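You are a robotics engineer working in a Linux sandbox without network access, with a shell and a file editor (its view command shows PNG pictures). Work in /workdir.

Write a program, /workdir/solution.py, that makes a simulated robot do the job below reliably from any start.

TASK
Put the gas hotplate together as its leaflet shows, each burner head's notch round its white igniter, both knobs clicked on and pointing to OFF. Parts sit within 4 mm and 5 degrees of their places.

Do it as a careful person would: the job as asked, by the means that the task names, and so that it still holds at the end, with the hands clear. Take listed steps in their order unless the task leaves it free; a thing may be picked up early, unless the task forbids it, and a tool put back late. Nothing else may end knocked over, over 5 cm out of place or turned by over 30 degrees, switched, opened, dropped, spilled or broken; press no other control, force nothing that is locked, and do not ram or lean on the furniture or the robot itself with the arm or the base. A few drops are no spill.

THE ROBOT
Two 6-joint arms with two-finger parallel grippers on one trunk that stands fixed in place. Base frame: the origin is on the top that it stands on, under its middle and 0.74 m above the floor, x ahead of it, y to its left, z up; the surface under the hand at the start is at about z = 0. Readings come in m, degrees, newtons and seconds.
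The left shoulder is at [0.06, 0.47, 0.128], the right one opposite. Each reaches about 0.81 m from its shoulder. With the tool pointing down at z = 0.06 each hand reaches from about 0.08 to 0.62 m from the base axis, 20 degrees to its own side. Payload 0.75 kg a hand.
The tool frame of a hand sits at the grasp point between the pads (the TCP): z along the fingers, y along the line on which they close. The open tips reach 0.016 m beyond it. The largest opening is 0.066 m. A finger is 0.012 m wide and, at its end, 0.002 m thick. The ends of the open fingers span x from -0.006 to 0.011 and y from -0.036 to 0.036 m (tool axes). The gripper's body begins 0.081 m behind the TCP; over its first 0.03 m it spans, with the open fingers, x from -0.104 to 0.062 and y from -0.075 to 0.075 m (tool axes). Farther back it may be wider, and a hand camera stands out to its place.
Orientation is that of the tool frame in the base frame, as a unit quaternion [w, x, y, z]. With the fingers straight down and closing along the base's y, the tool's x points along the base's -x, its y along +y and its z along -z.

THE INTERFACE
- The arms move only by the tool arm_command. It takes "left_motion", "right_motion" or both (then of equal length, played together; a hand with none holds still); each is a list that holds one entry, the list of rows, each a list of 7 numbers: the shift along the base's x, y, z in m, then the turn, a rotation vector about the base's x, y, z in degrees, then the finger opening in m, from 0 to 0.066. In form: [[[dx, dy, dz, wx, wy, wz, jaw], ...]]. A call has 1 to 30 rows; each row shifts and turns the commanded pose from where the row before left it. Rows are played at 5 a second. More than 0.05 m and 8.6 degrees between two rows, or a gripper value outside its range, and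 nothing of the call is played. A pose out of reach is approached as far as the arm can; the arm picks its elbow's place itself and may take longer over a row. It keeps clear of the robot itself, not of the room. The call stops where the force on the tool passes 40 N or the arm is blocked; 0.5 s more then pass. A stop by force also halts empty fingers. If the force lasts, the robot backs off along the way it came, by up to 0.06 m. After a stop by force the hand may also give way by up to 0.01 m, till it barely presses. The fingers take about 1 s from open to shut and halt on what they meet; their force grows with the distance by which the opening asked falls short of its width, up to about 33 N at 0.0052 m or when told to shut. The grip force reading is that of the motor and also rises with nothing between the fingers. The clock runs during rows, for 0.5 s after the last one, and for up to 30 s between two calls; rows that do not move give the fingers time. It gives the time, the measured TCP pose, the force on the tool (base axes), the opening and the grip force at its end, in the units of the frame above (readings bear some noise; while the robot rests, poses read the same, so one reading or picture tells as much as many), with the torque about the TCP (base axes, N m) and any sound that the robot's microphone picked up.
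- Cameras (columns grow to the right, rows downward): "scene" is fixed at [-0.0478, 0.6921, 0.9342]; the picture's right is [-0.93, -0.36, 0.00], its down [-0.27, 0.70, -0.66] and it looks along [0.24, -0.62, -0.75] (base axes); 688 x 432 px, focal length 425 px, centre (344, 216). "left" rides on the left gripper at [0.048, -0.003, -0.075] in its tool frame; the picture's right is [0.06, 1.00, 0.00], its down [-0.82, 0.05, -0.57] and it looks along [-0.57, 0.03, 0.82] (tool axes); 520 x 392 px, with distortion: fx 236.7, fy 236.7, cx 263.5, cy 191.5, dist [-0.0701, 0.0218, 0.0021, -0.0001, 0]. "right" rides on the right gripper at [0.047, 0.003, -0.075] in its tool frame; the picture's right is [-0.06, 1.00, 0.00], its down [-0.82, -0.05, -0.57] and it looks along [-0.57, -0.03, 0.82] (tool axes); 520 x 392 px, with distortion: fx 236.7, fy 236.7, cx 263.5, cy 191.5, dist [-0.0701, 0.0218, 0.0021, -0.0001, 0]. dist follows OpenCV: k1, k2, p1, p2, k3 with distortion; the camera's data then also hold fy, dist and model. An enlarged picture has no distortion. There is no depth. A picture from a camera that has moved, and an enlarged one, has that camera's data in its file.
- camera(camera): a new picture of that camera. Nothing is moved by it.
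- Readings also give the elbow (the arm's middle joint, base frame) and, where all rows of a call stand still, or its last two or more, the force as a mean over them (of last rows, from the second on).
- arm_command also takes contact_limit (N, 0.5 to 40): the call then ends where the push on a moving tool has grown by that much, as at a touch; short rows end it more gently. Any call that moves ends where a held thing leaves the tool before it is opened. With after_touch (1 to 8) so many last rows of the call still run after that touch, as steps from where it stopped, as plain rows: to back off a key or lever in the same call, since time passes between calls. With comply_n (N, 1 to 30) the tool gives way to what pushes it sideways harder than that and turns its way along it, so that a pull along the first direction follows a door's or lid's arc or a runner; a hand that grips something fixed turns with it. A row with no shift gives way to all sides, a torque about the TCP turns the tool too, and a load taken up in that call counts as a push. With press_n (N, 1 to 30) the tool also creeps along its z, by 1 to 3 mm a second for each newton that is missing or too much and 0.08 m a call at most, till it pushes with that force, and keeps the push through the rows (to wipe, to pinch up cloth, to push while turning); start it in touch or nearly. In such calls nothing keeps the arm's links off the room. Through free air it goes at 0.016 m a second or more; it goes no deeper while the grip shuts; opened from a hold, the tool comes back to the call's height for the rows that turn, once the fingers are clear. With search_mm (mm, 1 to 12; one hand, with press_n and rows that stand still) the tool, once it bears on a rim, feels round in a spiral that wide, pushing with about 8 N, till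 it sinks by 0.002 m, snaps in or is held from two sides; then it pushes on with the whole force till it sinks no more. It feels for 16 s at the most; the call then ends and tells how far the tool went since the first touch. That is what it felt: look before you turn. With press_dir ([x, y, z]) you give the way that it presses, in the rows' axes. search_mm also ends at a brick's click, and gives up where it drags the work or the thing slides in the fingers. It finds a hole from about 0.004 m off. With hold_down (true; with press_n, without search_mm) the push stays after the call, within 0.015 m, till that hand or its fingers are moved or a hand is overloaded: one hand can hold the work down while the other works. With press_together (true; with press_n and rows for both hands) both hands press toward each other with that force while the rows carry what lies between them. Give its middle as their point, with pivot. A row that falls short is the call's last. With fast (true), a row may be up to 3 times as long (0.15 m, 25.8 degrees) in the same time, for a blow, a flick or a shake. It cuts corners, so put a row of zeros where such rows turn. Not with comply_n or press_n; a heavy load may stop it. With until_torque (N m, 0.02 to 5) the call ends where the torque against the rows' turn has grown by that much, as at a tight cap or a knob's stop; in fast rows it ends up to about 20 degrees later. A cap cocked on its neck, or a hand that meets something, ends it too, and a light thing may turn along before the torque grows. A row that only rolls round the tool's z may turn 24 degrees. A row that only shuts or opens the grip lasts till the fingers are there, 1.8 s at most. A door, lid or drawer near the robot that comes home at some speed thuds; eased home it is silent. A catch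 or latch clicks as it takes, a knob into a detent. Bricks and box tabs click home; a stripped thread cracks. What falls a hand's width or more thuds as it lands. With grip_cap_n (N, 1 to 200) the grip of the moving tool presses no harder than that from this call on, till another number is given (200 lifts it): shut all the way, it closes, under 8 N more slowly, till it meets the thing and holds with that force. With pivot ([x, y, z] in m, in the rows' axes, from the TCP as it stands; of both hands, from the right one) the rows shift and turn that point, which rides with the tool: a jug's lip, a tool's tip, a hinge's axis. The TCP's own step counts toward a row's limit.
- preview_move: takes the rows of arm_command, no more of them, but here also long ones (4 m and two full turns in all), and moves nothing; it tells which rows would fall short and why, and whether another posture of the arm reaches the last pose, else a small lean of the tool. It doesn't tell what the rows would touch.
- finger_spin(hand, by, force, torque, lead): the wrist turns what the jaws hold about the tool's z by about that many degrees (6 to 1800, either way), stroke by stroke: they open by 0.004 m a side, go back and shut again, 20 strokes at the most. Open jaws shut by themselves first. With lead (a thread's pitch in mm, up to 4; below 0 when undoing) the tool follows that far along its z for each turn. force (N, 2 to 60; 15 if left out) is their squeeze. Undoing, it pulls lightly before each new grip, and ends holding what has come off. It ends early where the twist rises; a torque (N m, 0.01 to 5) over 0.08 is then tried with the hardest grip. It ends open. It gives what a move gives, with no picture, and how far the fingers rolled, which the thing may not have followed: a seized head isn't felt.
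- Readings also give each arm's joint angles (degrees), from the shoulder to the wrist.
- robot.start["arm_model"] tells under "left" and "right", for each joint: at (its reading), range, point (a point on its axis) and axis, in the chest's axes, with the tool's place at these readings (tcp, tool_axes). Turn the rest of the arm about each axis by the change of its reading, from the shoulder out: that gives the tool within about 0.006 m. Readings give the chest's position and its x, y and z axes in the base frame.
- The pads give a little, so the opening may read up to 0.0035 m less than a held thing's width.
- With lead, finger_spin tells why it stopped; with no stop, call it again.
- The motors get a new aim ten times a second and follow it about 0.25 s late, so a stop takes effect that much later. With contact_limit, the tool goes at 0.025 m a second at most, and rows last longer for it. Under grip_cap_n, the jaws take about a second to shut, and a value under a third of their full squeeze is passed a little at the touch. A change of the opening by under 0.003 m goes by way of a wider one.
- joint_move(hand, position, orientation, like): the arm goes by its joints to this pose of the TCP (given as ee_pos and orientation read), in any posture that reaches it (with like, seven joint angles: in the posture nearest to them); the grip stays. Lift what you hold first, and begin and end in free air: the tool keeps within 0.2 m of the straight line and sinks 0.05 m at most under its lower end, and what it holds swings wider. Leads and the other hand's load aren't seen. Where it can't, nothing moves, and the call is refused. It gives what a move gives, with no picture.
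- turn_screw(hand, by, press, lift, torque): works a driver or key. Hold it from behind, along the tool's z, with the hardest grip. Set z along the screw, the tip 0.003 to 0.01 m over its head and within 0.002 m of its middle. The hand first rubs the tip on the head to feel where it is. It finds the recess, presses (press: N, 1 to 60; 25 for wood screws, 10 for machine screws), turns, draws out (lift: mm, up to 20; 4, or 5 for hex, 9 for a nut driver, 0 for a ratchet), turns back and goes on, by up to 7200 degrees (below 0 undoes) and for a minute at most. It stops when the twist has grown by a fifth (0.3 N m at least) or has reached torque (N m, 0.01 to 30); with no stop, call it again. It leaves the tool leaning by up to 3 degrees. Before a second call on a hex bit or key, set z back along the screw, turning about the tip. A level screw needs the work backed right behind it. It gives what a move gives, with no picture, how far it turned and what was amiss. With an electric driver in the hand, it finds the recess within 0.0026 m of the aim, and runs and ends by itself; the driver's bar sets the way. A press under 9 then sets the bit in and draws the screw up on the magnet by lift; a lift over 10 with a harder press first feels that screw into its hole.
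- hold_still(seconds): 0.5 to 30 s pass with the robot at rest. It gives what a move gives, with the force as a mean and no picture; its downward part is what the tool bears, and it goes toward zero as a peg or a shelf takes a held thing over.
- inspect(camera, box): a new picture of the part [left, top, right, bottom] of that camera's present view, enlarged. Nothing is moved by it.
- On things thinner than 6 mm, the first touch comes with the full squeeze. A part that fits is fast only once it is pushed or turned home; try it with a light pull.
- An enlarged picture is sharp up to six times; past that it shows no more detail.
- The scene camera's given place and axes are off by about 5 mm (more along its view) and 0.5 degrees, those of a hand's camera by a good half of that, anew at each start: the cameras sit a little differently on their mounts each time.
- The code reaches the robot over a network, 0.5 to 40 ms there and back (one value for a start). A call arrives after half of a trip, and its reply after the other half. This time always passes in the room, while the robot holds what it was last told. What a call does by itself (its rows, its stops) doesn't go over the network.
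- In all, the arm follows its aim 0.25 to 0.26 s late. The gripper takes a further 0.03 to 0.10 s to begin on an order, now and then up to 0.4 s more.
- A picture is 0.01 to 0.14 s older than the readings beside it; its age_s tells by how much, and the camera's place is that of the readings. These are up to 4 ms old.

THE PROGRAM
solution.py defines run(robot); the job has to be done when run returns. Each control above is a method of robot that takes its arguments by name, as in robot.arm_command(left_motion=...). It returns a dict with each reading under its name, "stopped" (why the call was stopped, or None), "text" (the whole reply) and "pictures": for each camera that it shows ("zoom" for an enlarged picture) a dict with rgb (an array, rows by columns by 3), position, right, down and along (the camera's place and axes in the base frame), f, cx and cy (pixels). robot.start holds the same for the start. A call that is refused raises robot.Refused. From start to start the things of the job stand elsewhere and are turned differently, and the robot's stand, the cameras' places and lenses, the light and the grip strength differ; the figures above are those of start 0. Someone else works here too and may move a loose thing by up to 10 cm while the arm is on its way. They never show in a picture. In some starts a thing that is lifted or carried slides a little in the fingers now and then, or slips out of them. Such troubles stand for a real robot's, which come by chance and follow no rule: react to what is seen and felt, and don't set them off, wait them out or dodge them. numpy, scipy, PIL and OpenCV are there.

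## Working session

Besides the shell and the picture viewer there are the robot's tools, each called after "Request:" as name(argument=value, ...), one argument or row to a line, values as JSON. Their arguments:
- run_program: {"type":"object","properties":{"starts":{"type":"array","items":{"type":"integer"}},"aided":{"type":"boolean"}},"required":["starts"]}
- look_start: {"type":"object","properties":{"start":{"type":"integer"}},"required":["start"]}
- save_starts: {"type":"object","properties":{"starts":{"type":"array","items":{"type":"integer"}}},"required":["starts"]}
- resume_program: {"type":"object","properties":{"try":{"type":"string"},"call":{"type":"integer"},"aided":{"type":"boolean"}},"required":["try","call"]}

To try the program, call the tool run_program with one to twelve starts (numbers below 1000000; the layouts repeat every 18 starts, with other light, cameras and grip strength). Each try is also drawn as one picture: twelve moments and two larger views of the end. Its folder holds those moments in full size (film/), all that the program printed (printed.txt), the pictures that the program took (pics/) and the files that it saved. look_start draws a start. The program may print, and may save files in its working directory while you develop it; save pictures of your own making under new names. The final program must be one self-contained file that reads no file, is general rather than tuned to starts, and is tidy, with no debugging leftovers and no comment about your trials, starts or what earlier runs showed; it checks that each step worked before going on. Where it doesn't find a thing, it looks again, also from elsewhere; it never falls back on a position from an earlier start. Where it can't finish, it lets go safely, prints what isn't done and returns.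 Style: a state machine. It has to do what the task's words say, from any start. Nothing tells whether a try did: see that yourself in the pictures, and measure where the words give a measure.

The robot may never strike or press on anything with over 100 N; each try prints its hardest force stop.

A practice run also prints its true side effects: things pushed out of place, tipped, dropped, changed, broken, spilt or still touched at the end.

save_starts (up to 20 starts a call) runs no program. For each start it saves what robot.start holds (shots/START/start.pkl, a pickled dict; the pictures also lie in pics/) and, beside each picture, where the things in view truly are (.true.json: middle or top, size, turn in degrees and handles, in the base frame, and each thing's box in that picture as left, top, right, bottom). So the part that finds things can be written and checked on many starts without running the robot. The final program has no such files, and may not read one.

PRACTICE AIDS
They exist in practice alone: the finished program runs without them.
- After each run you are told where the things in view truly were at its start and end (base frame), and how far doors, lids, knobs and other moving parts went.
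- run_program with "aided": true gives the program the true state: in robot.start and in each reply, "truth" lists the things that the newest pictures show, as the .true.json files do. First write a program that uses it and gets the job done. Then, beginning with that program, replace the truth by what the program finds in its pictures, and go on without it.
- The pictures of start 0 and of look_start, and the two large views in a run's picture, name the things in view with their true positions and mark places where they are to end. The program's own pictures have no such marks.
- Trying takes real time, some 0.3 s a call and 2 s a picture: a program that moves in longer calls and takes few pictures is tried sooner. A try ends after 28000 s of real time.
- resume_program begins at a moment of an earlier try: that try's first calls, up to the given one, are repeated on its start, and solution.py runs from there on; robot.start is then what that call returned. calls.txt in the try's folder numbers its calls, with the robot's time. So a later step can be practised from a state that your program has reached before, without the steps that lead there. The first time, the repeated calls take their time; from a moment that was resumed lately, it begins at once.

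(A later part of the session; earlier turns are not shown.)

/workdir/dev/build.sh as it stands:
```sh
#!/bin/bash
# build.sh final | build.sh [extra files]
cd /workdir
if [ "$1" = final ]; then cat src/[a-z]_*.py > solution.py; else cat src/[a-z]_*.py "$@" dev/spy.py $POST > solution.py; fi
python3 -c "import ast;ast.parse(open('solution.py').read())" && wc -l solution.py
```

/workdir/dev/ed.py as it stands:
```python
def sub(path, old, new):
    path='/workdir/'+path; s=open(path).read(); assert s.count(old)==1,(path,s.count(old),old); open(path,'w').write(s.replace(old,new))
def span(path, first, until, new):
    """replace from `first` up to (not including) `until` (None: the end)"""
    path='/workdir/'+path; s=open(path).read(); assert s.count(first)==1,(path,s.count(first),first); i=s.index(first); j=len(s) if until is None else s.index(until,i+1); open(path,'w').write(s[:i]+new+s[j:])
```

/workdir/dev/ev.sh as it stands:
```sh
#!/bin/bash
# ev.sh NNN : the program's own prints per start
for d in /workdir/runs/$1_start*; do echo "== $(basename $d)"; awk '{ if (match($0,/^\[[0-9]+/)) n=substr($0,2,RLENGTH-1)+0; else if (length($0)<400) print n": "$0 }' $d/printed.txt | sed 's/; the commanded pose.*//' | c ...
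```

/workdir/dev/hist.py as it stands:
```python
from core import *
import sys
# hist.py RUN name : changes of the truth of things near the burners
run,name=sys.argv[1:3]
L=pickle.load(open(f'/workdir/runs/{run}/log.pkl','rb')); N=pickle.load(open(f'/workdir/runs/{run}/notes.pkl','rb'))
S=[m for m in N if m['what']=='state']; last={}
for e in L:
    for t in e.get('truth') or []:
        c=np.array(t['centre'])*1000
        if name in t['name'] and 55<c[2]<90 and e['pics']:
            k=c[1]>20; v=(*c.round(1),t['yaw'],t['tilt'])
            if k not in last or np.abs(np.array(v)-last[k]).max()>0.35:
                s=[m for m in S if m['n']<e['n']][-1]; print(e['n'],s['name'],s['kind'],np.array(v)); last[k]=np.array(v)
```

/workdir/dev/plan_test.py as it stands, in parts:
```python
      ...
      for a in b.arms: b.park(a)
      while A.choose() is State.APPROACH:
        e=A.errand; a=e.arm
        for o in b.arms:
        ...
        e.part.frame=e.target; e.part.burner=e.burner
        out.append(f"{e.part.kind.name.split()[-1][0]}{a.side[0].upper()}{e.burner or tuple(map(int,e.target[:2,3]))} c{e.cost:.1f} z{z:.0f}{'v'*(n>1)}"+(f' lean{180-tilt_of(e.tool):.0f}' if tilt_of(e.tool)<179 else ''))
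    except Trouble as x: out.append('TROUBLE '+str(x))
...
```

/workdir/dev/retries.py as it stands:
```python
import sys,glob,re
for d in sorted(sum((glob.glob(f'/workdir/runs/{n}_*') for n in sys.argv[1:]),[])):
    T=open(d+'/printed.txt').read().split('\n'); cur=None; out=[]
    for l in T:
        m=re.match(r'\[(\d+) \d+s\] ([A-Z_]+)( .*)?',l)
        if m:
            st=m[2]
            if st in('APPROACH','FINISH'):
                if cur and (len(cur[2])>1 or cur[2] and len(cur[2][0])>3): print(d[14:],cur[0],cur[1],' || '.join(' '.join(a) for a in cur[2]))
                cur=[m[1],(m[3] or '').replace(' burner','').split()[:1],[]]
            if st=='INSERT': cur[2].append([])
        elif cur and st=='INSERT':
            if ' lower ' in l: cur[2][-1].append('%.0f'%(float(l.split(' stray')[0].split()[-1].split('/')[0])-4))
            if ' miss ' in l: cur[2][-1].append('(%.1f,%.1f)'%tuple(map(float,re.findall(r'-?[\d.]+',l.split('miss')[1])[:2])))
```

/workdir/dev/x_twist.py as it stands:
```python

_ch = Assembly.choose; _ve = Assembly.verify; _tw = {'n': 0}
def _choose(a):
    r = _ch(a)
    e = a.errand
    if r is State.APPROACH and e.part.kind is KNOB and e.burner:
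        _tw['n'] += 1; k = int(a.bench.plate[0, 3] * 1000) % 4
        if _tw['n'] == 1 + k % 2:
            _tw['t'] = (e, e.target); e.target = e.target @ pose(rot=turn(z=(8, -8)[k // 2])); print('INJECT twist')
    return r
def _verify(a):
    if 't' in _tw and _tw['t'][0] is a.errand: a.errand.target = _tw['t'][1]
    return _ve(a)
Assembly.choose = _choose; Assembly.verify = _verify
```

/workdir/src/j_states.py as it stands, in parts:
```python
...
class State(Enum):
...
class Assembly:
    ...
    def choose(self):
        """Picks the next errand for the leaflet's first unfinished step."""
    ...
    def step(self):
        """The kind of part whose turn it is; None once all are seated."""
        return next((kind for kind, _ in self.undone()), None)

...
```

```bash
cd /workdir/dev && python3 - <<'E'
from ed import *
sub('dev/plan_test.py','''      while A.choose() is State.APPROACH:
''','''      while (setattr(A,'checked',A.step()) or A.choose()) is State.APPROACH:
''')
sub('dev/plan_test.py','''{'v'*(n>1)}"''','''{'v'*(n>1)}{'!'*bool(e.hold.cost)}"''')
E
(python3 plan_test.py 0 1 2 3 4 5 6 7 8 > /tmp/a.txt 2>&1 & python3 plan_test.py 9 10 11 12 13 14 15 16 17 225 > /tmp/b.txt 2>&1; wait); cat /tmp/a.txt /tmp/b.txt | cut -c1-400
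```

```text
0 10 10 24s pL1 c3.1 z95 | pR-1 c3.9 z95 | hL1 c2.3 z95 | hL(150, 10) c4.6 z95v | hR-1 c2.4 z95 | cL1 c3.6 z110 | cR-1 c3.6 z110 | gR-1 c3.6 z110 lean5 | gR(138, -40) c5.7 z125 lean5 | gL1 c3.8 z110v lean5 | kR-1 c3.0 z95v | kR(156, -10) c9.1 z200! lean20 | kL1 c3.1 z95
1 10 10 29s pL1 c3.1 z95 | pL(132, 70) c4.8 z45 | pR-1 c3.2 z95 | hL1 c2.5 z95 | hL(138, -10) c4.8 z200 lean10 | hR-1 c2.2 z95 | cR-1 c3.5 z110 | cL1 c3.6 z110 | gR-1 c3.7 z95 lean5 | gR(138, -50) c5.7 z125 lean5 | gL1 c3.8 z110v lean5 | kR-1 c3.0 z95v | kR(156, -10) c4.9 z45v | kL1 c3.1 z95
2 10 10 30s pL1 c3.1 z95 | pL(120, 100) c4.9 z45 | pR-1 c3.3 z95 | hL1 c2.6 z95 | hL(150, 10) c5.3 z200 lean20 | hR-1 c2.3 z95 | cR-1 c3.5 z110 | cL1 c3.6 z110 | gR-1 c3.7 z95 lean5 | gR(138, -40) c5.8 z125v lean5 | gL1 c3.8 z110v lean5 | kR-1 c2.9 z95v | kR(156, -10) c4.9 z45v | kL1 c3.1 z95
3 10 10 21s pL1 c3.2 z95 | pL(120, 100) c4.9 z70v | pR-1 c3.3 z95 | hL1 c2.7 z95 | hL(138, -10) c5.0 z45v | hR-1 c2.6 z95 | cR-1 c3.8 z110v | cL1 c4.0 z110 | gR-1 c3.7 z95v lean5 | gR1 c4.0 z200 lean5 | kR-1 c3.0 z95v | kR1 c3.3 z95v
4 10 10 22s pL1 c3.2 z95 | pL(132, 70) c5.0 z95 | pR-1 c3.2 z95 | hL1 c2.6 z95 | hL(138, -10) c3.9 z45v | hR-1 c2.2 z95 | cR-1 c3.5 z110 | cL1 c4.0 z110 | gR-1 c3.6 z110 lean5 | gR1 c4.0 z125 lean5 | kR-1 c3.0 z95v | kR1 c3.4 z95v
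5 9 3 5s pL1 c3.1 z95 | pL-1 c3.7 z95 | hL1 c3.3 z95
6 10 10 27s pL1 c3.1 z95 | pL(120, 100) c5.0 z95v | pR-1 c3.3 z95 | hL1 c2.3 z95 | hL(150, 10) c4.2 z95 | hR-1 c2.5 z95 | cR-1 c3.5 z110 | cL1 c3.8 z110 | gR-1 c3.6 z110 lean5 | gR(138, -50) c5.7 z110v lean5 | gL1 c3.8 z110v lean5 | kR-1 c3.1 z95v | kR(156, -10) c5.1 z95v | kL1 c3.1 z95
7 10 10 22s pL1 c3.1 z95 | pL-1 c3.4 z95v | hL1 c2.5 z95 | hL(102, -70) c6.1 z95v | hR-1 c4.0 z95 | cL1 c3.5 z110 | cR-1 c3.5 z110 | gR-1 c3.6 z110 lean5 | gR(90, 130) c7.4 z125 lean5 | gL1 c3.8 z110v lean5 | kR-1 c3.0 z95v | kR(114, -10) c5.6 z45v | kL1 c3.5 z95
8 10 10 23s pL1 c3.1 z95 | pL-1 c3.4 z95 | hL1 c2.4 z95 | hL(102, -70) c7.9 z95v | hR-1 c5.9 z95 | cR-1 c3.5 z110 | cL1 c6.1 z110 | gR-1 c3.7 z200 lean5 | gR(90, 130) c7.4 z200v lean5 | gL1 c3.8 z110v lean5 | kR-1 c3.0 z95v | kR(114, -10) c5.6 z45v | kL1 c3.5 z95
9 10 10 23s pL1 c3.2 z95 | pL(132, -70) c4.8 z95 | pR-1 c3.2 z95 | hL1 c2.6 z95 | hL(138, -30) c4.1 z45v | hR-1 c2.5 z95 | cR-1 c3.5 z110 | cL1 c4.1 z110 | gR-1 c3.7 z95 lean5 | gR1 c4.0 z125v lean5 | kR-1 c3.1 z95v | kR(156, -10) c8.9 z110! | kL1 c3.4 z95
10 10 10 29s pL1 c3.1 z95 | pL(132, 70) c4.8 z95 | pR-1 c3.2 z95 | hL1 c2.5 z95 | hL(138, -10) c5.0 z125v lean10 | hR-1 c2.4 z95 | cR-1 c3.5 z110 | cL1 c3.6 z110 | gR-1 c3.6 z95 lean5 | gR(138, -50) c5.7 z125 lean5 | gL1 c3.8 z110v lean5 | kR-1 c2.9 z95v | kR(156, -10) c5.8 z95v | kL1 c3.1 z95
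11 10 10 21s pL1 c3.1 z95 | pL-1 c3.7 z95 | hL1 c2.3 z95 | hL(138, -10) c4.5 z95v | hR-1 c2.4 z95 | cL1 c3.5 z110 | cR-1 c3.7 z110 | gR-1 c3.6 z110 lean5 | gR(138, -50) c5.7 z95v lean5 | gL1 c3.8 z125 lean5 | kR-1 c3.1 z95v | kR(144, 10) c5.1 z45v | kL1 c3.1 z95
12 9 3 10s pL1 c3.1 z95 | pL(120, 100) c4.9 z95 | pR-1 c3.3 z95 | hL1 c2.4 z95
13 10 10 27s pL1 c3.1 z95 | pL(120, 100) c5.2 z95v | pR-1 c3.3 z95 | hL1 c2.4 z95 | hL(138, -10) c3.8 z45v | hR-1 c2.2 z95 | cL1 c3.6 z110 | cR-1 c4.4 z160v | gR-1 c3.6 z110 lean5 | gR(138, -50) c5.8 z200 lean5 | gL1 c3.8 z110v lean5 | kR-1 c3.1 z95v | kR(156, -10) c4.9 z95v | kL1 c3.1 z95
14 10 10 21s pL1 c3.1 z95 | pL-1 c3.4 z95 | hL1 c2.2 z95 | hL(102, 80) c4.5 z95v | hR-1 c2.8 z95 | cL1 c3.5 z110 | cR-1 c3.5 z110v | gR-1 c3.6 z110 lean5 | gR(90, 130) c7.4 z125 lean5 | gL1 c3.8 z110v lean5 | kR-1 c2.9 z95v | kR(114, -10) c5.6 z45v | kL1 c3.4 z95
15 10 10 26s pL1 c3.1 z95 | pL(120, 100) c4.9 z95 | pR-1 c3.3 z95 | hL1 c2.3 z95 | hL(138, -10) c4.0 z95v | hR-1 c2.4 z95 | cL1 c3.6 z110 | cR-1 c3.6 z110 | gR-1 c3.6 z110 lean5 | gR(138, -50) c5.7 z125v lean5 | gL1 c3.8 z110v lean5 | kR-1 c3.0 z95v | kR(156, -10) c4.9 z45v | kL1 c3.1 z95
16 10 10 26s pL1 c3.1 z95 | pL(120, 100) c4.9 z95 | pR-1 c3.3 z95 | hL1 c2.3 z95 | hL(138, -10) c4.1 z95v | hR-1 c2.6 z95 | cL1 c3.6 z110 | cR-1 c3.6 z110 | gR-1 c3.6 z110 lean5 | gR(138, -40) c5.7 z125 lean5 | gL1 c3.8 z110v lean5 | kR-1 c3.0 z95v | kR(156, -10) c4.9 z95v | kL1 c3.1 z95
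17 10 10 25s pL1 c3.1 z95 | pL-1 c3.7 z95 | hL1 c2.2 z95 | hL(138, -10) c5.8 z95v lean20 | hR-1 c3.0 z95 | cL1 c3.5 z110 | cR-1 c3.7 z110 | gR-1 c3.7 z110 lean5 | gR(138, -50) c5.7 z110v lean5 | gL1 c3.8 z125 lean5 | kR-1 c4.0 z110v | kR(144, 10) c7.0 z95 | kL1 c3.2 z95
225 10 10 25s pL1 c3.2 z95 | pL(132, -70) c4.8 z95 | pR-1 c3.2 z95 | hL1 c2.6 z95 | hL(138, -30) c4.1 z45v | hR-1 c2.5 z95 | cR-1 c3.5 z110 | cL1 c4.0 z110 | gR-1 c3.7 z95 lean5 | gR1 c4.0 z125v lean5 | kR-1 c3.1 z95v | kR(156, -10) c8.9 z110! | kL1 c3.4 z95
```

```bash
cd /workdir && dev/build.sh dev/x_twist.py
```

```text
2234 solution.py
```

Request:
run_program(
  starts=[369,333,306,305,344,410,366,373,415,319,368,426],
  aided=true,
)

```text
start 369: the program ran to its end; ended at 1689 s after 1336 calls; force stops 0; side effects: none; picture: runs/039_start369/film.png
truly, at the start (base frame, m): drip pan middle [0.434, 0.264, 0.01], turned -105.0 degrees; burner head middle [0.409, 0.437, 0.01], turned 40.0 degrees; burner cap middle [0.117, 0.092, 0.008], turned -153.0 degrees; small grate middle [0.546, -0.394, 0.021], turned -44.0 degrees; drip pan middle [0.263, 0.233, 0.01], turned 111.0 degrees; burner head middle [0.239, 0.438, 0.01], turned -54.0 degrees; burner cap middle [0.339, -0.503, 0.008], turned -125.0 degrees; small grate middle [0.328, -0.351, 0.021], turned -97.0 degrees; red knob middle [0.269, -0.606, 0.014], turned 21.0 degrees; red knob middle [0.189, -0.402, 0.014], turned 149.0 degrees; gas hotplate middle [0.349, -0.065, 0.039], turned -90.0 degrees; hotplate leaflet middle [0.629, -0.027, 0.133], turned -87.0 degrees
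truly, at the end (base frame, m): drip pan middle [0.369, -0.152, 0.063], turned -62.0 degrees; burner head middle [0.37, 0.024, 0.072], turned -90.0 degrees; burner cap middle [0.371, 0.025, 0.084], turned -137.0 degrees; small grate middle [0.37, -0.153, 0.078], turned -90.0 degrees; drip pan middle [0.371, 0.023, 0.063], turned 48.0 degrees; burner head middle [0.369, -0.153, 0.072], turned -89.0 degrees; burner cap middle [0.369, -0.154, 0.084], turned -20.0 degrees; small grate middle [0.37, 0.022, 0.078], turned -90.0 degrees; red knob middle [0.262, -0.153, 0.08], turned -90.0 degrees; red knob middle [0.262, 0.023, 0.08], turned -90.0 degrees; linen tray middle [0.375, 0.82, 0.023], turned 0.0 degrees; coffee filter ring middle [0.355, -0.895, 0.013], turned -90.0 degrees
                                                                                                                                                                                                                                                                                                                                                                                                                                                                                                                                                                                                                                                                                                                                                                                                                                                                                                                                                                                                                                                                                                                                                                                                                                                                                                                                                                                                                                                                                                                                                                                                                                                                        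                                                                                                                                                                                                                                                                                                                                                                                                                                                                                                                                                                                                                                                                                                                                                                                                                                                                                                                          .

start 333: the program ran to its end; ended at 1743 s after 1350 calls; force stops 0; side effects: none; picture: runs/039_start333/film.png
truly, at the start (base frame, m): drip pan middle [0.434, 0.264, 0.01], turned -105.0 degrees; burner head middle [0.409, 0.437, 0.01], turned 40.0 degrees; small grate middle [0.546, -0.394, 0.021], turned -44.0 degrees; drip pan middle [0.263, 0.233, 0.01], turned 111.0 degrees; burner head middle [0.239, 0.438, 0.01], turned -54.0 degrees; burner cap middle [0.339, -0.503, 0.008], turned -125.0 degrees; small grate middle [0.328, -0.351, 0.021], turned -97.0 degrees; red knob middle [0.269, -0.606, 0.014], turned 21.0 degrees; red knob middle [0.189, -0.402, 0.014], turned 149.0 degrees; gas hotplate middle [0.349, -0.065, 0.039], turned -90.0 degrees
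truly, at the end (base frame, m): drip pan middle [0.369, -0.151, 0.063], turned -60.0 degrees; burner head middle [0.37, 0.023, 0.072], turned -90.0 degrees; burner cap middle [0.37, 0.023, 0.084], turned 162.0 degrees; small grate middle [0.369, -0.154, 0.078], turned 0.0 degrees; drip pan middle [0.371, 0.022, 0.063], turned 49.0 degrees; burner head middle [0.37, -0.152, 0.072], turned -90.0 degrees; burner cap middle [0.371, -0.152, 0.084], turned -20.0 degrees; small grate middle [0.369, 0.022, 0.078], turned -90.0 degrees; red knob middle [0.262, -0.153, 0.08], turned -90.0 degrees; red knob middle [0.262, 0.023, 0.08], turned -90.0 degrees; linen tray middle [0.375, 0.82, 0.023], turned 0.0 degrees; coffee filter ring middle [0.355, -0.895, 0.013], turned -90.0 degrees
                                                                                                                                                                                                                                                                                                                                                                                                                                                                                                                                                                                                                                                                                                                                                                                                                                                                                                                                                                                                                                                                                                                                                                                                                                                                                                                                                                                                                                                                                                                                                                                                                                                                           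                                                                                                                                                                                                                                                                                                                                                                                                                                                                                                                                                                                                                                                                                                                                                                                                                                                                                                                       .

start 306: the program ran to its end; ended at 1947 s after 1492 calls; force stops 0; side effects: none; picture: runs/039_start306/film.png
truly, at the start (base frame, m): drip pan middle [0.322, 0.287, 0.01], turned -104.0 degrees; burner head middle [0.559, 0.274, 0.01], turned 105.0 degrees; burner cap middle [0.224, 0.405, 0.008], turned 44.0 degrees; small grate middle [0.466, -0.318, 0.021], turned -85.0 degrees; drip pan middle [0.073, 0.15, 0.01], turned 154.0 degrees; burner head middle [0.432, 0.439, 0.01], turned 114.0 degrees; burner cap middle [0.512, -0.448, 0.008], turned -166.0 degrees; small grate middle [0.213, -0.3, 0.021], turned -103.0 degrees; red knob middle [0.189, -0.445, 0.014], turned -50.0 degrees; red knob middle [0.334, -0.464, 0.014], turned -134.0 degrees; gas hotplate middle [0.348, -0.015, 0.039], turned -90.0 degrees; hotplate leaflet middle [0.642, -0.011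, 0.133], turned -93.0 degrees
truly, at the end (base frame, m): drip pan middle [0.372, 0.073, 0.063], turned -132.0 degrees; burner head middle [0.369, -0.103, 0.072], turned -90.0 degrees; burner cap middle [0.369, 0.073, 0.084], turned 13.0 degrees; small grate middle [0.371, -0.104, 0.078], turned 0.0 degrees; drip pan middle [0.37, -0.103, 0.063], turned -172.0 degrees; burner head middle [0.37, 0.073, 0.072], turned -90.0 degrees; burner cap middle [0.369, -0.104, 0.084], turned -58.0 degrees; small grate middle [0.369, 0.074, 0.078], turned -90.0 degrees; red knob middle [0.262, 0.073, 0.08], turned -91.0 degrees; red knob middle [0.262, -0.103, 0.08], turned -90.0 degrees; coffee filter ring middle [0.355, -0.845, 0.013], turned -90.0 degrees; linen tray middle [0.375, 0.87, 0.023], turned 0.0 degrees; coffee basket middle [0.405, -0.965, 0.023], turned -90.0 degrees
                                                                                                                                                                                                                                                                                                                                                                                                                                                                                                                                                                                                                                                                                                                                                                                                                                                                                                                                                                                                                                                                                                                                                                                                                                                                                                                                                                                                                                                                                                                                                                      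                                                                                                                                                                                                                                                                                                                                                                                                                                                                                                                                                                                                                                                                                                                                                                                                                                                                                                                                                                                                                            .

start 305: the program ran to its end; ended at 1744 s after 1341 calls; force stops 0; side effects: none; picture: runs/039_start305/film.png
truly, at the start (base frame, m): drip pan middle [0.46, 0.339, 0.01], turned -76.0 degrees; burner head middle [0.666, 0.382, 0.01], turned 69.0 degrees; burner cap middle [0.278, 0.474, 0.008], turned 168.0 degrees; small grate middle [0.497, -0.304, 0.021], turned -160.0 degrees; drip pan middle [0.187, 0.338, 0.01], turned 15.0 degrees; burner head middle [0.367, 0.483, 0.01], turned 111.0 degrees; burner cap middle [0.379, -0.442, 0.008], turned -125.0 degrees; small grate middle [0.153, -0.244, 0.021], turned 3.0 degrees; red knob middle [0.503, -0.116, 0.014], turned -92.0 degrees; red knob middle [0.21, -0.407, 0.014], turned 75.0 degrees; gas hotplate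 middle [0.348, 0.035, 0.039], turned -90.0 degrees; hotplate leaflet middle [0.642, 0.041, 0.133], turned -89.0 degrees
truly, at the end (base frame, m): drip pan middle [0.369, -0.053, 0.063], turned -26.0 degrees; burner head middle [0.37, -0.052, 0.072], turned -90.0 degrees; burner cap middle [0.37, 0.121, 0.084], turned 123.0 degrees; small grate middle [0.369, -0.054, 0.078], turned -180.0 degrees; drip pan middle [0.37, 0.124, 0.063], turned -1.0 degrees; burner head middle [0.37, 0.122, 0.072], turned -91.0 degrees; burner cap middle [0.371, -0.051, 0.084], turned -64.0 degrees; small grate middle [0.369, 0.124, 0.078], turned -90.0 degrees; red knob middle [0.262, -0.053, 0.08], turned -90.0 degrees; red knob middle [0.262, 0.123, 0.08], turned -90.0 degrees; coffee filter ring middle [0.355, -0.795, 0.013], turned -90.0 degrees; coffee basket middle [0.405, -0.915, 0.023], turned -90.0 degrees; linen tray middle [0.375, 0.92, 0.023], turned 0.0 degrees; pump stem middle [0.285, -0.985, 0.08], turned -90.0 degrees
                                                                                                                                                                                                                                                                                                                                                                                                                                                                                                                                                                                                                                                                                                                                                                                                                                                                                                                                                                                                                                                                                                                                                                                                                                                                                                                                                                                                               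                                                                                                                                                                                                                                                                                                                                                                                                                                                                                                                                                                                                                                                                                                                                                                                                                                                                                                                                                                                                                                                                                                                                                                                   .

start 344: the program ran to its end; ended at 1956 s after 1496 calls; force stops 0; side effects: none; picture: runs/039_start344/film.png
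truly, at the start (base frame, m): drip pan middle [0.342, 0.437, 0.01], turned -6.0 degrees; burner head middle [0.43, 0.286, 0.01], turned -104.0 degrees; burner cap middle [0.331, 0.241, 0.008], turned 166.0 degrees; small grate middle [0.613, -0.37, 0.021], turned -62.0 degrees; drip pan middle [0.135, 0.175, 0.01], turned -97.0 degrees; burner head middle [0.188, 0.493, 0.01], turned -5.0 degrees; burner cap middle [0.209, -0.384, 0.008], turned 162.0 degrees; small grate middle [0.335, -0.314, 0.021], turned -88.0 degrees; red knob middle [0.429, -0.536, 0.014], turned -87.0 degrees; red knob middle [0.194, -0.24, 0.014], turned 130.0 degrees; gas hotplate middle [0.348, -0.015, 0.039], turned -90.0 degrees; hotplate leaflet middle [0.586, 0.006, 0.133], turned -90.0 degrees
truly, at the end (base frame, m): drip pan middle [0.368, -0.102, 0.063], turned -10.0 degrees; burner head middle [0.37, 0.073, 0.072], turned -90.0 degrees; burner cap middle [0.369, 0.072, 0.084], turned -178.0 degrees; small grate middle [0.37, 0.074, 0.078], turned 0.0 degrees; drip pan middle [0.372, 0.073, 0.063], turned -86.0 degrees; burner head middle [0.37, -0.103, 0.072], turned -91.0 degrees; burner cap middle [0.37, -0.102, 0.084], turned 179.0 degrees; small grate middle [0.369, -0.104, 0.078], turned -90.0 degrees; red knob middle [0.262, -0.103, 0.08], turned -90.0 degrees; red knob middle [0.262, 0.073, 0.08], turned -90.0 degrees; coffee filter ring middle [0.355, -0.845, 0.013], turned -90.0 degrees; linen tray middle [0.375, 0.87, 0.023], turned 0.0 degrees
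                                                                                                                                                                                                                                                                                                                                                                                                                                                                                                                                                                                                                                                                                                                                                                                                                                                                                                                                                                                                                                                                                                                                                                                                                                                                                                                                                                                                                                                                                                                                                                                                                                                                                                                                                                                                                                                                                                                                                                                                                                                                                                                                                                                                                                                                                                                                                                                                                                                                                                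                                                                                                  .

start 410: the program ran to its end; ended at 1693 s after 1345 calls; force stops 0; side effects: none; picture: runs/039_start410/film.png
truly, at the start (base frame, m): drip pan middle [0.401, 0.331, 0.01], turned -84.0 degrees; burner head middle [0.536, 0.392, 0.01], turned -163.0 degrees; burner cap middle [0.061, 0.259, 0.008], turned 165.0 degrees; small grate middle [0.412, -0.277, 0.021], turned -89.0 degrees; drip pan middle [0.251, 0.361, 0.01], turned -104.0 degrees; burner head middle [0.435, 0.464, 0.01], turned 40.0 degrees; burner cap middle [0.541, -0.41, 0.008], turned -39.0 degrees; small grate middle [0.222, -0.303, 0.021], turned -98.0 degrees; red knob middle [0.254, -0.48, 0.014], turned -101.0 degrees; red knob middle [0.435, -0.408, 0.014], turned -46.0 degrees; gas hotplate middle [0.298, 0.035, 0.039], turned -90.0 degrees; hotplate leaflet middle [0.579, 0.022, 0.133], turned -89.0 degrees
truly, at the end (base frame, m): drip pan middle [0.32, -0.051, 0.063], turned 154.0 degrees; burner head middle [0.32, -0.052, 0.072], turned -90.0 degrees; burner cap middle [0.32, 0.125, 0.084], turned -150.0 degrees; small grate middle [0.32, -0.054, 0.078], turned -90.0 degrees; drip pan middle [0.32, 0.123, 0.063], turned -116.0 degrees; burner head middle [0.32, 0.124, 0.072], turned -89.0 degrees; burner cap middle [0.32, -0.052, 0.084], turned 6.0 degrees; small grate middle [0.319, 0.124, 0.078], turned 0.0 degrees; red knob middle [0.212, -0.053, 0.08], turned -90.0 degrees; red knob middle [0.212, 0.123, 0.08], turned -90.0 degrees; coffee filter ring middle [0.305, -0.795, 0.013], turned -90.0 degrees; coffee basket middle [0.355, -0.915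, 0.023], turned -90.0 degrees; linen tray middle [0.325, 0.92, 0.023], turned 0.0 degrees; pump stem middle [0.235, -0.985, 0.08], turned -90.0 degrees
                                                                                                                                                                                                                                                                                                                                                                                                                                                                                                                                                                                                                                                                                                                                                                                                                                                                                                                                                                                                                                                                                                                                                                                                                                                                                                                                                                                                                                                                                                                                                                                                                                                                                                                                                                                                                                                                                                                                                                                                                                                                                                                                                                                                                                                                                                                                       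                                                                                                                                                                                                                                                           .

start 366: the program ran to its end; ended at 1769 s after 1387 calls; force stops 0; side effects: none; picture: runs/039_start366/film.png
truly, at the start (base frame, m): drip pan middle [0.578, 0.313, 0.01], turned 43.0 degrees; burner head middle [0.553, 0.459, 0.01], turned 112.0 degrees; burner cap middle [0.215, 0.478, 0.008], turned 83.0 degrees; small grate middle [0.439, -0.297, 0.021], turned -82.0 degrees; drip pan middle [0.2, 0.315, 0.01], turned -134.0 degrees; burner head middle [0.342, 0.402, 0.01], turned 50.0 degrees; burner cap middle [0.542, -0.5, 0.008], turned 5.0 degrees; small grate middle [0.252, -0.342, 0.021], turned 92.0 degrees; red knob middle [0.311, -0.525, 0.014], turned 155.0 degrees; gas hotplate middle [0.348, -0.015, 0.039], turned -90.0 degrees; hotplate leaflet middle [0.636, -0.002, 0.133], turned -89.0 degrees
truly, at the end (base frame, m): drip pan middle [0.369, -0.103, 0.063], turned 11.0 degrees; burner head middle [0.37, 0.072, 0.072], turned -90.0 degrees; burner cap middle [0.37, 0.072, 0.084], turned 38.0 degrees; small grate middle [0.369, 0.074, 0.078], turned -90.0 degrees; drip pan middle [0.37, 0.071, 0.063], turned -132.0 degrees; burner head middle [0.371, -0.103, 0.072], turned -90.0 degrees; burner cap middle [0.372, -0.103, 0.084], turned 48.0 degrees; small grate middle [0.369, -0.103, 0.078], turned -180.0 degrees; red knob middle [0.262, 0.073, 0.08], turned -90.0 degrees; red knob middle [0.262, -0.103, 0.08], turned -90.0 degrees; coffee filter ring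 middle [0.355, -0.845, 0.013], turned -90.0 degrees; linen tray middle [0.375, 0.87, 0.023], turned 0.0 degrees; coffee basket middle [0.405, -0.965, 0.023], turned -90.0 degrees
                                                                                                                                                                                                                                                                                                                                                                                                                                                                                                                                                                                                                                                                                                                                                                                                                                                                                                                                                                                                                                                                                                                                                                                                                                                                                                                                                                                                                                                                                                                                                                                                                                                                                                                                                                                                                                                                                                                                                                                                                                                                                                                                                                                                                                                                                                            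                                                                                                                                                                                                                                                                                      .

start 373: the program ran to its end; ended at 1777 s after 1373 calls; force stops 0; side effects: none; picture: runs/039_start373/film.png
truly, at the start (base frame, m): drip pan middle [0.384, 0.325, 0.01], turned -64.0 degrees; burner head middle [0.242, 0.351, 0.01], turned -129.0 degrees; burner cap middle [0.422, 0.534, 0.008], turned -43.0 degrees; small grate middle [0.469, -0.352, 0.021], turned 6.0 degrees; drip pan middle [0.626, 0.289, 0.01], turned 147.0 degrees; burner head middle [0.332, 0.513, 0.01], turned -176.0 degrees; burner cap middle [0.592, -0.34, 0.008], turned -178.0 degrees; small grate middle [0.233, -0.366, 0.021], turned 80.0 degrees; red knob middle [0.399, -0.47, 0.014], turned 168.0 degrees; red knob middle [0.418, -0.548, 0.014], turned 119.0 degrees; gas hotplate middle [0.348, -0.015, 0.039], turned -90.0 degrees; hotplate leaflet middle [0.61, -0.04, 0.133], turned -96.0 degrees
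truly, at the end (base frame, m): drip pan middle [0.369, 0.073, 0.063], turned -82.0 degrees; burner head middle [0.37, -0.102, 0.072], turned -89.0 degrees; burner cap middle [0.371, 0.074, 0.084], turned -103.0 degrees; small grate middle [0.369, -0.103, 0.078], turned 0.0 degrees; drip pan middle [0.368, -0.102, 0.063], turned 80.0 degrees; burner head middle [0.37, 0.073, 0.072], turned -91.0 degrees; burner cap middle [0.371, -0.101, 0.084], turned -118.0 degrees; small grate middle [0.369, 0.074, 0.078], turned 90.0 degrees; red knob middle [0.262, -0.103, 0.08], turned -90.0 degrees; red knob middle [0.262, 0.073, 0.08], turned -90.0 degrees; coffee filter ring middle [0.355, -0.845, 0.013], turned -90.0 degrees; linen tray middle [0.375, 0.87, 0.023], turned 0.0 degrees; coffee basket middle [0.405, -0.965, 0.023], turned -90.0 degrees
                                                                                                                                                                                                                                                                                                                                                                                                                                                                                                                                                                                                                                                                                                                                                                                                                                                                                                                                                                                                                                                                                                                                                                                                                                                                                                                                                                                                                                                                                                                                                                                                      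                                                                                                                                                                                                                                                                                                                                                                                                                                                                                                                                                                                                                                                                                                                                                                                                                                                                                                                                                                                            .

start 415: the program ran to its end; ended at 1767 s after 1386 calls; force stops 0; side effects: none; picture: runs/039_start415/film.png
truly, at the start (base frame, m): drip pan middle [0.353, 0.302, 0.01], turned -95.0 degrees; burner head middle [0.589, 0.374, 0.01], turned 69.0 degrees; burner cap middle [0.393, 0.465, 0.008], turned -163.0 degrees; small grate middle [0.415, -0.302, 0.021], turned -105.0 degrees; drip pan middle [0.085, 0.225, 0.01], turned -148.0 degrees; burner head middle [0.193, 0.447, 0.01], turned 179.0 degrees; burner cap middle [0.52, -0.456, 0.008], turned -92.0 degrees; small grate middle [0.081, -0.244, 0.021], turned -2.0 degrees; red knob middle [0.256, -0.409, 0.014], turned 8.0 degrees; red knob middle [0.362, -0.561, 0.014], turned -179.0 degrees; gas hotplate middle [0.349, -0.015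, 0.039], turned -90.0 degrees; hotplate leaflet middle [0.644, -0.049, 0.133], turned -92.0 degrees
truly, at the end (base frame, m): drip pan middle [0.37, 0.073, 0.063], turned -93.0 degrees; burner head middle [0.37, 0.073, 0.072], turned -94.0 degrees; burner cap middle [0.372, 0.073, 0.084], turned 150.0 degrees; small grate middle [0.369, 0.074, 0.078], turned 0.0 degrees; drip pan middle [0.371, -0.102, 0.063], turned -56.0 degrees; burner head middle [0.37, -0.103, 0.072], turned -89.0 degrees; burner cap middle [0.371, -0.102, 0.084], turned -47.0 degrees; small grate middle [0.369, -0.104, 0.078], turned 0.0 degrees; red knob middle [0.262, 0.073, 0.08], turned -89.0 degrees; red knob middle [0.262, -0.103, 0.08], turned -90.0 degrees; coffee filter ring middle [0.355, -0.845, 0.013], turned -90.0 degrees; linen tray middle [0.375, 0.87, 0.023], turned 0.0 degrees; coffee basket middle [0.405, -0.965, 0.023], turned -90.0 degrees
                                                                                                                                                                                                                                                                                                                                                                                                                                                                                                                                                                                                                                                                                                                                                                                                                                                                                                                                                                                                                                                                                                                                                                                                                                                                                                                                                                                                                                                                                                    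                                                                                                                                                                                                                                                                                                                                                                                                                                                                                                                                                                                                                                                                                                                                                                                                                                                                                                                                                                                                                                                                                              .

start 319: the program ran to its end; ended at 1820 s after 1382 calls; force stops 0; side effects: none; picture: runs/039_start319/film.png
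truly, at the start (base frame, m): drip pan middle [0.384, 0.325, 0.01], turned -64.0 degrees; burner head middle [0.242, 0.351, 0.01], turned -129.0 degrees; burner cap middle [0.422, 0.534, 0.008], turned -43.0 degrees; small grate middle [0.469, -0.352, 0.021], turned 6.0 degrees; drip pan middle [0.626, 0.289, 0.01], turned 147.0 degrees; burner head middle [0.332, 0.513, 0.01], turned -176.0 degrees; burner cap middle [0.592, -0.34, 0.008], turned -178.0 degrees; small grate middle [0.233, -0.366, 0.021], turned 80.0 degrees; red knob middle [0.399, -0.47, 0.014], turned 168.0 degrees; red knob middle [0.418, -0.548, 0.014], turned 119.0 degrees; gas hotplate middle [0.348, -0.015, 0.039], turned -90.0 degrees; hotplate leaflet middle [0.61, -0.04, 0.133], turned -96.0 degrees; coffee filter ring middle [0.355, -0.845, 0.013], turned -90.0 degrees
truly, at the end (base frame, m): drip pan middle [0.37, 0.075, 0.063], turned -83.0 degrees; burner head middle [0.37, -0.102, 0.072], turned -89.0 degrees; burner cap middle [0.371, 0.074, 0.084], turned -103.0 degrees; small grate middle [0.369, -0.104, 0.078], turned 0.0 degrees; drip pan middle [0.37, -0.103, 0.063], turned 79.0 degrees; burner head middle [0.37, 0.074, 0.072], turned -92.0 degrees; burner cap middle [0.371, -0.102, 0.084], turned -118.0 degrees; small grate middle [0.37, 0.073, 0.078], turned -89.0 degrees; red knob middle [0.262, 0.073, 0.08], turned -90.0 degrees; red knob middle [0.262, -0.103, 0.08], turned -89.0 degrees; coffee filter ring middle [0.355, -0.845, 0.013], turned -90.0 degrees; linen tray middle [0.375, 0.87, 0.023], turned 0.0 degrees; coffee basket middle [0.405, -0.965, 0.023], turned -90.0 degrees
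                                                                                                                                                                                                                                                                                                                                                                                                                                                                                                                                                                                                                                                                                                                                                                                                                                                                                                                                                                                                                                                                                                                                                                                                                                                                                                                                                                                                                                                                                                                                                                                                                                                                                                                                                                                                                                                                                                                                                                                                                                                                                                                                                                                                                                                                                                                                                                                                                                                                                                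                                                                                                  .

start 368: the program ran to its end; ended at 1716 s after 1353 calls; force stops 0; side effects: none; picture: runs/039_start368/film.png
truly, at the start (base frame, m): drip pan middle [0.359, 0.375, 0.01], turned -84.0 degrees; burner head middle [0.501, 0.357, 0.01], turned -66.0 degrees; burner cap middle [0.2, 0.474, 0.008], turned 123.0 degrees; small grate middle [0.534, -0.296, 0.021], turned -20.0 degrees; drip pan middle [0.031, 0.267, 0.01], turned 178.0 degrees; burner head middle [0.331, 0.544, 0.01], turned -29.0 degrees; burner cap middle [0.336, -0.287, 0.008], turned 53.0 degrees; small grate middle [0.093, -0.282, 0.021], turned 124.0 degrees; red knob middle [0.251, -0.448, 0.014], turned 136.0 degrees; red knob middle [0.398, -0.39, 0.014], turned -118.0 degrees; gas hotplate middle [0.298, 0.035, 0.039], turned -90.0 degrees; hotplate leaflet middle [0.583, 0.041, 0.133], turned -92.0 degrees; coffee filter ring middle [0.305, -0.795, 0.013], turned -90.0 degrees
truly, at the end (base frame, m): drip pan middle [0.321, 0.124, 0.063], turned -116.0 degrees; burner head middle [0.32, -0.053, 0.072], turned -91.0 degrees; burner cap middle [0.321, 0.123, 0.084], turned 48.0 degrees; small grate middle [0.319, 0.124, 0.078], turned 90.0 degrees; drip pan middle [0.321, -0.055, 0.063], turned -80.0 degrees; burner head middle [0.32, 0.123, 0.072], turned -91.0 degrees; burner cap middle [0.321, -0.053, 0.084], turned 83.0 degrees; small grate middle [0.319, -0.054, 0.078], turned 180.0 degrees; red knob middle [0.212, 0.123, 0.08], turned -90.0 degrees; red knob middle [0.212, -0.053, 0.08], turned -90.0 degrees; coffee filter ring middle [0.305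, -0.795, 0.013], turned -90.0 degrees; coffee basket middle [0.355, -0.915, 0.023], turned -90.0 degrees; linen tray middle [0.325, 0.92, 0.023], turned 0.0 degrees; pump stem middle [0.235, -0.985, 0.08], turned -90.0 degrees
                                                                                                                                                                                                                                                                                                                                                                                                                                                                                                                                                                                                                                                                                                                                                                                                                                                                                                                                                                                                                                                                                                                                                                                                                                                                                                                                                                                                                                                                                                                                                                                                                                                                                                                                                                                                                                                                                                                                                                                                                                                                                                                                                                                                                                                            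                                                                                                                                                                                                                                                                                                                                      .

start 426: the program ran to its end; ended at 1838 s after 1413 calls; force stops 0; side effects: none; picture: runs/039_start426/film.png
truly, at the start (base frame, m): drip pan middle [0.422, 0.252, 0.01], turned -87.0 degrees; burner head middle [0.585, 0.421, 0.01], turned -115.0 degrees; burner cap middle [0.31, 0.3, 0.008], turned 152.0 degrees; small grate middle [0.414, -0.355, 0.021], turned -88.0 degrees; drip pan middle [0.306, 0.47, 0.01], turned 90.0 degrees; burner head middle [0.479, 0.493, 0.01], turned 16.0 degrees; burner cap middle [0.245, -0.486, 0.008], turned -102.0 degrees; small grate middle [0.237, -0.336, 0.021], turned -171.0 degrees; red knob middle [0.468, -0.495, 0.014], turned -19.0 degrees; red knob middle [0.333, -0.471, 0.014], turned -164.0 degrees; gas hotplate middle [0.348, -0.015, 0.039], turned -90.0 degrees; hotplate leaflet middle [0.63, 0.106, 0.133], turned -87.0 degrees
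truly, at the end (base frame, m): drip pan middle [0.368, -0.102, 0.063], turned -79.0 degrees; burner head middle [0.369, -0.103, 0.072], turned -89.0 degrees; burner cap middle [0.371, 0.074, 0.084], turned 138.0 degrees; small grate middle [0.369, -0.104, 0.078], turned 0.0 degrees; drip pan middle [0.369, 0.072, 0.063], turned 26.0 degrees; burner head middle [0.37, 0.074, 0.072], turned -91.0 degrees; burner cap middle [0.37, -0.102, 0.084], turned -37.0 degrees; small grate middle [0.369, 0.074, 0.078], turned 90.0 degrees; red knob middle [0.262, -0.103, 0.08], turned -90.0 degrees; red knob middle [0.262, 0.073, 0.08], turned -90.0 degrees; coffee filter ring middle [0.355, -0.845, 0.013], turned -90.0 degrees; linen tray middle [0.375, 0.87, 0.023], turned 0.0 degrees; coffee basket middle [0.405, -0.965, 0.023], turned -90.0 degrees
                                                                                                                                                                                                                                                                                                                                                                                                                                                                                                                                                                                                                                                                                                                                                                                                                                                                                                                                                                                                                                                                                                                                                                                                                                                                                                                                                                                                                                                                                                                                                                                                        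                                                                                                                                                                                                                                                                                                                                                                                                                                                                                                                                                                                                                                                                                                                                                                                                                                                                                                                                                                                          .
```

```bash
cd /workdir && dev/ev.sh 039 && python3 dev/retries.py 039; cd dev; python3 hist.py 039_start415 head; echo; python3 hist.py 039_start319 head; grep -c "'pop'" ../runs/039_*/printed.txt
```

```text
== 039_start305
792: APPROACH: the grate is not where it was
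984: INJECT twist
1339: real 1666 s, cpu 103 s, pictures 354
== 039_start306
166: CARRY: stopped in row 1 (left hand): the held thing left the tool
537: CARRY: stopped in row 6 (right hand): the held thing left the tool
928: APPROACH: the grate is not where it was
1276: INJECT twist
1491: real 1790 s, cpu 104 s, pictures 386
== 039_start319
1180: INJECT twist
1381: real 1801 s, cpu 134 s, pictures 354
== 039_start333
342: APPROACH: the burner head is not where it was
981: INJECT twist
1349: real 1646 s, cpu 89 s, pictures 347
== 039_start344
106: APPROACH: the drip pan is not where it was
970: CARRY: stopped in row 6 (left hand): the held thing left the tool
1136: INJECT twist
1495: real 1806 s, cpu 103 s, pictures 393
== 039_start366
1157: INJECT twist
1386: real 1689 s, cpu 92 s, pictures 352
== 039_start368
1004: INJECT twist
1351: real 1764 s, cpu 99 s, pictures 356
== 039_start369
1118: INJECT twist
1335: real 1627 s, cpu 87 s, pictures 345
== 039_start373
418: APPROACH: the burner head is not where it was
891: PUT_DOWN: stopped in row 6 (right hand): the held thing left the tool
1059: INJECT twist
1093: CARRY: stopped in row 25 (right hand): the held thing left the tool
1372: real 1685 s, cpu 99 s, pictures 386
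== 039_start410
176: APPROACH: the drip pan is not where it was
976: INJECT twist
1343: real 1656 s, cpu 88 s, pictures 350
== 039_start415
105: APPROACH: the drip pan is not where it was
1172: INJECT twist
1385: real 1677 s, cpu 105 s, pictures 360
== 039_start426
700: CARRY: stopped in row 29 (right hand): the held thing left the tool
1203: INJECT twist
1412: real 1791 s, cpu 101 s, pictures 346
436 verify burner head [370.  74.  72. -91.   0.]
482 put_down burner head [139. -11.  76. 100.   1.]
587 verify burner head [ 370. -104.   72.  -89.    0.]
688 verify burner cap [ 370. -103.   72.  -89.    0.]
995 verify grate [370.  73.  72. -94.   0.]

412 verify burner head [370.  74.  72. -92.   0.]
550 verify burner head [ 370. -102.   72.  -89.    0.]
../runs/039_start305/printed.txt:1
../runs/039_start306/printed.txt:1
../runs/039_start319/printed.txt:1
../runs/039_start333/printed.txt:1
../runs/039_start344/printed.txt:1
../runs/039_start366/printed.txt:1
../runs/039_start368/printed.txt:1
../runs/039_start369/printed.txt:1
../runs/039_start373/printed.txt:0
../runs/039_start410/printed.txt:1
../runs/039_start415/printed.txt:1
../runs/039_start426/printed.txt:1
```

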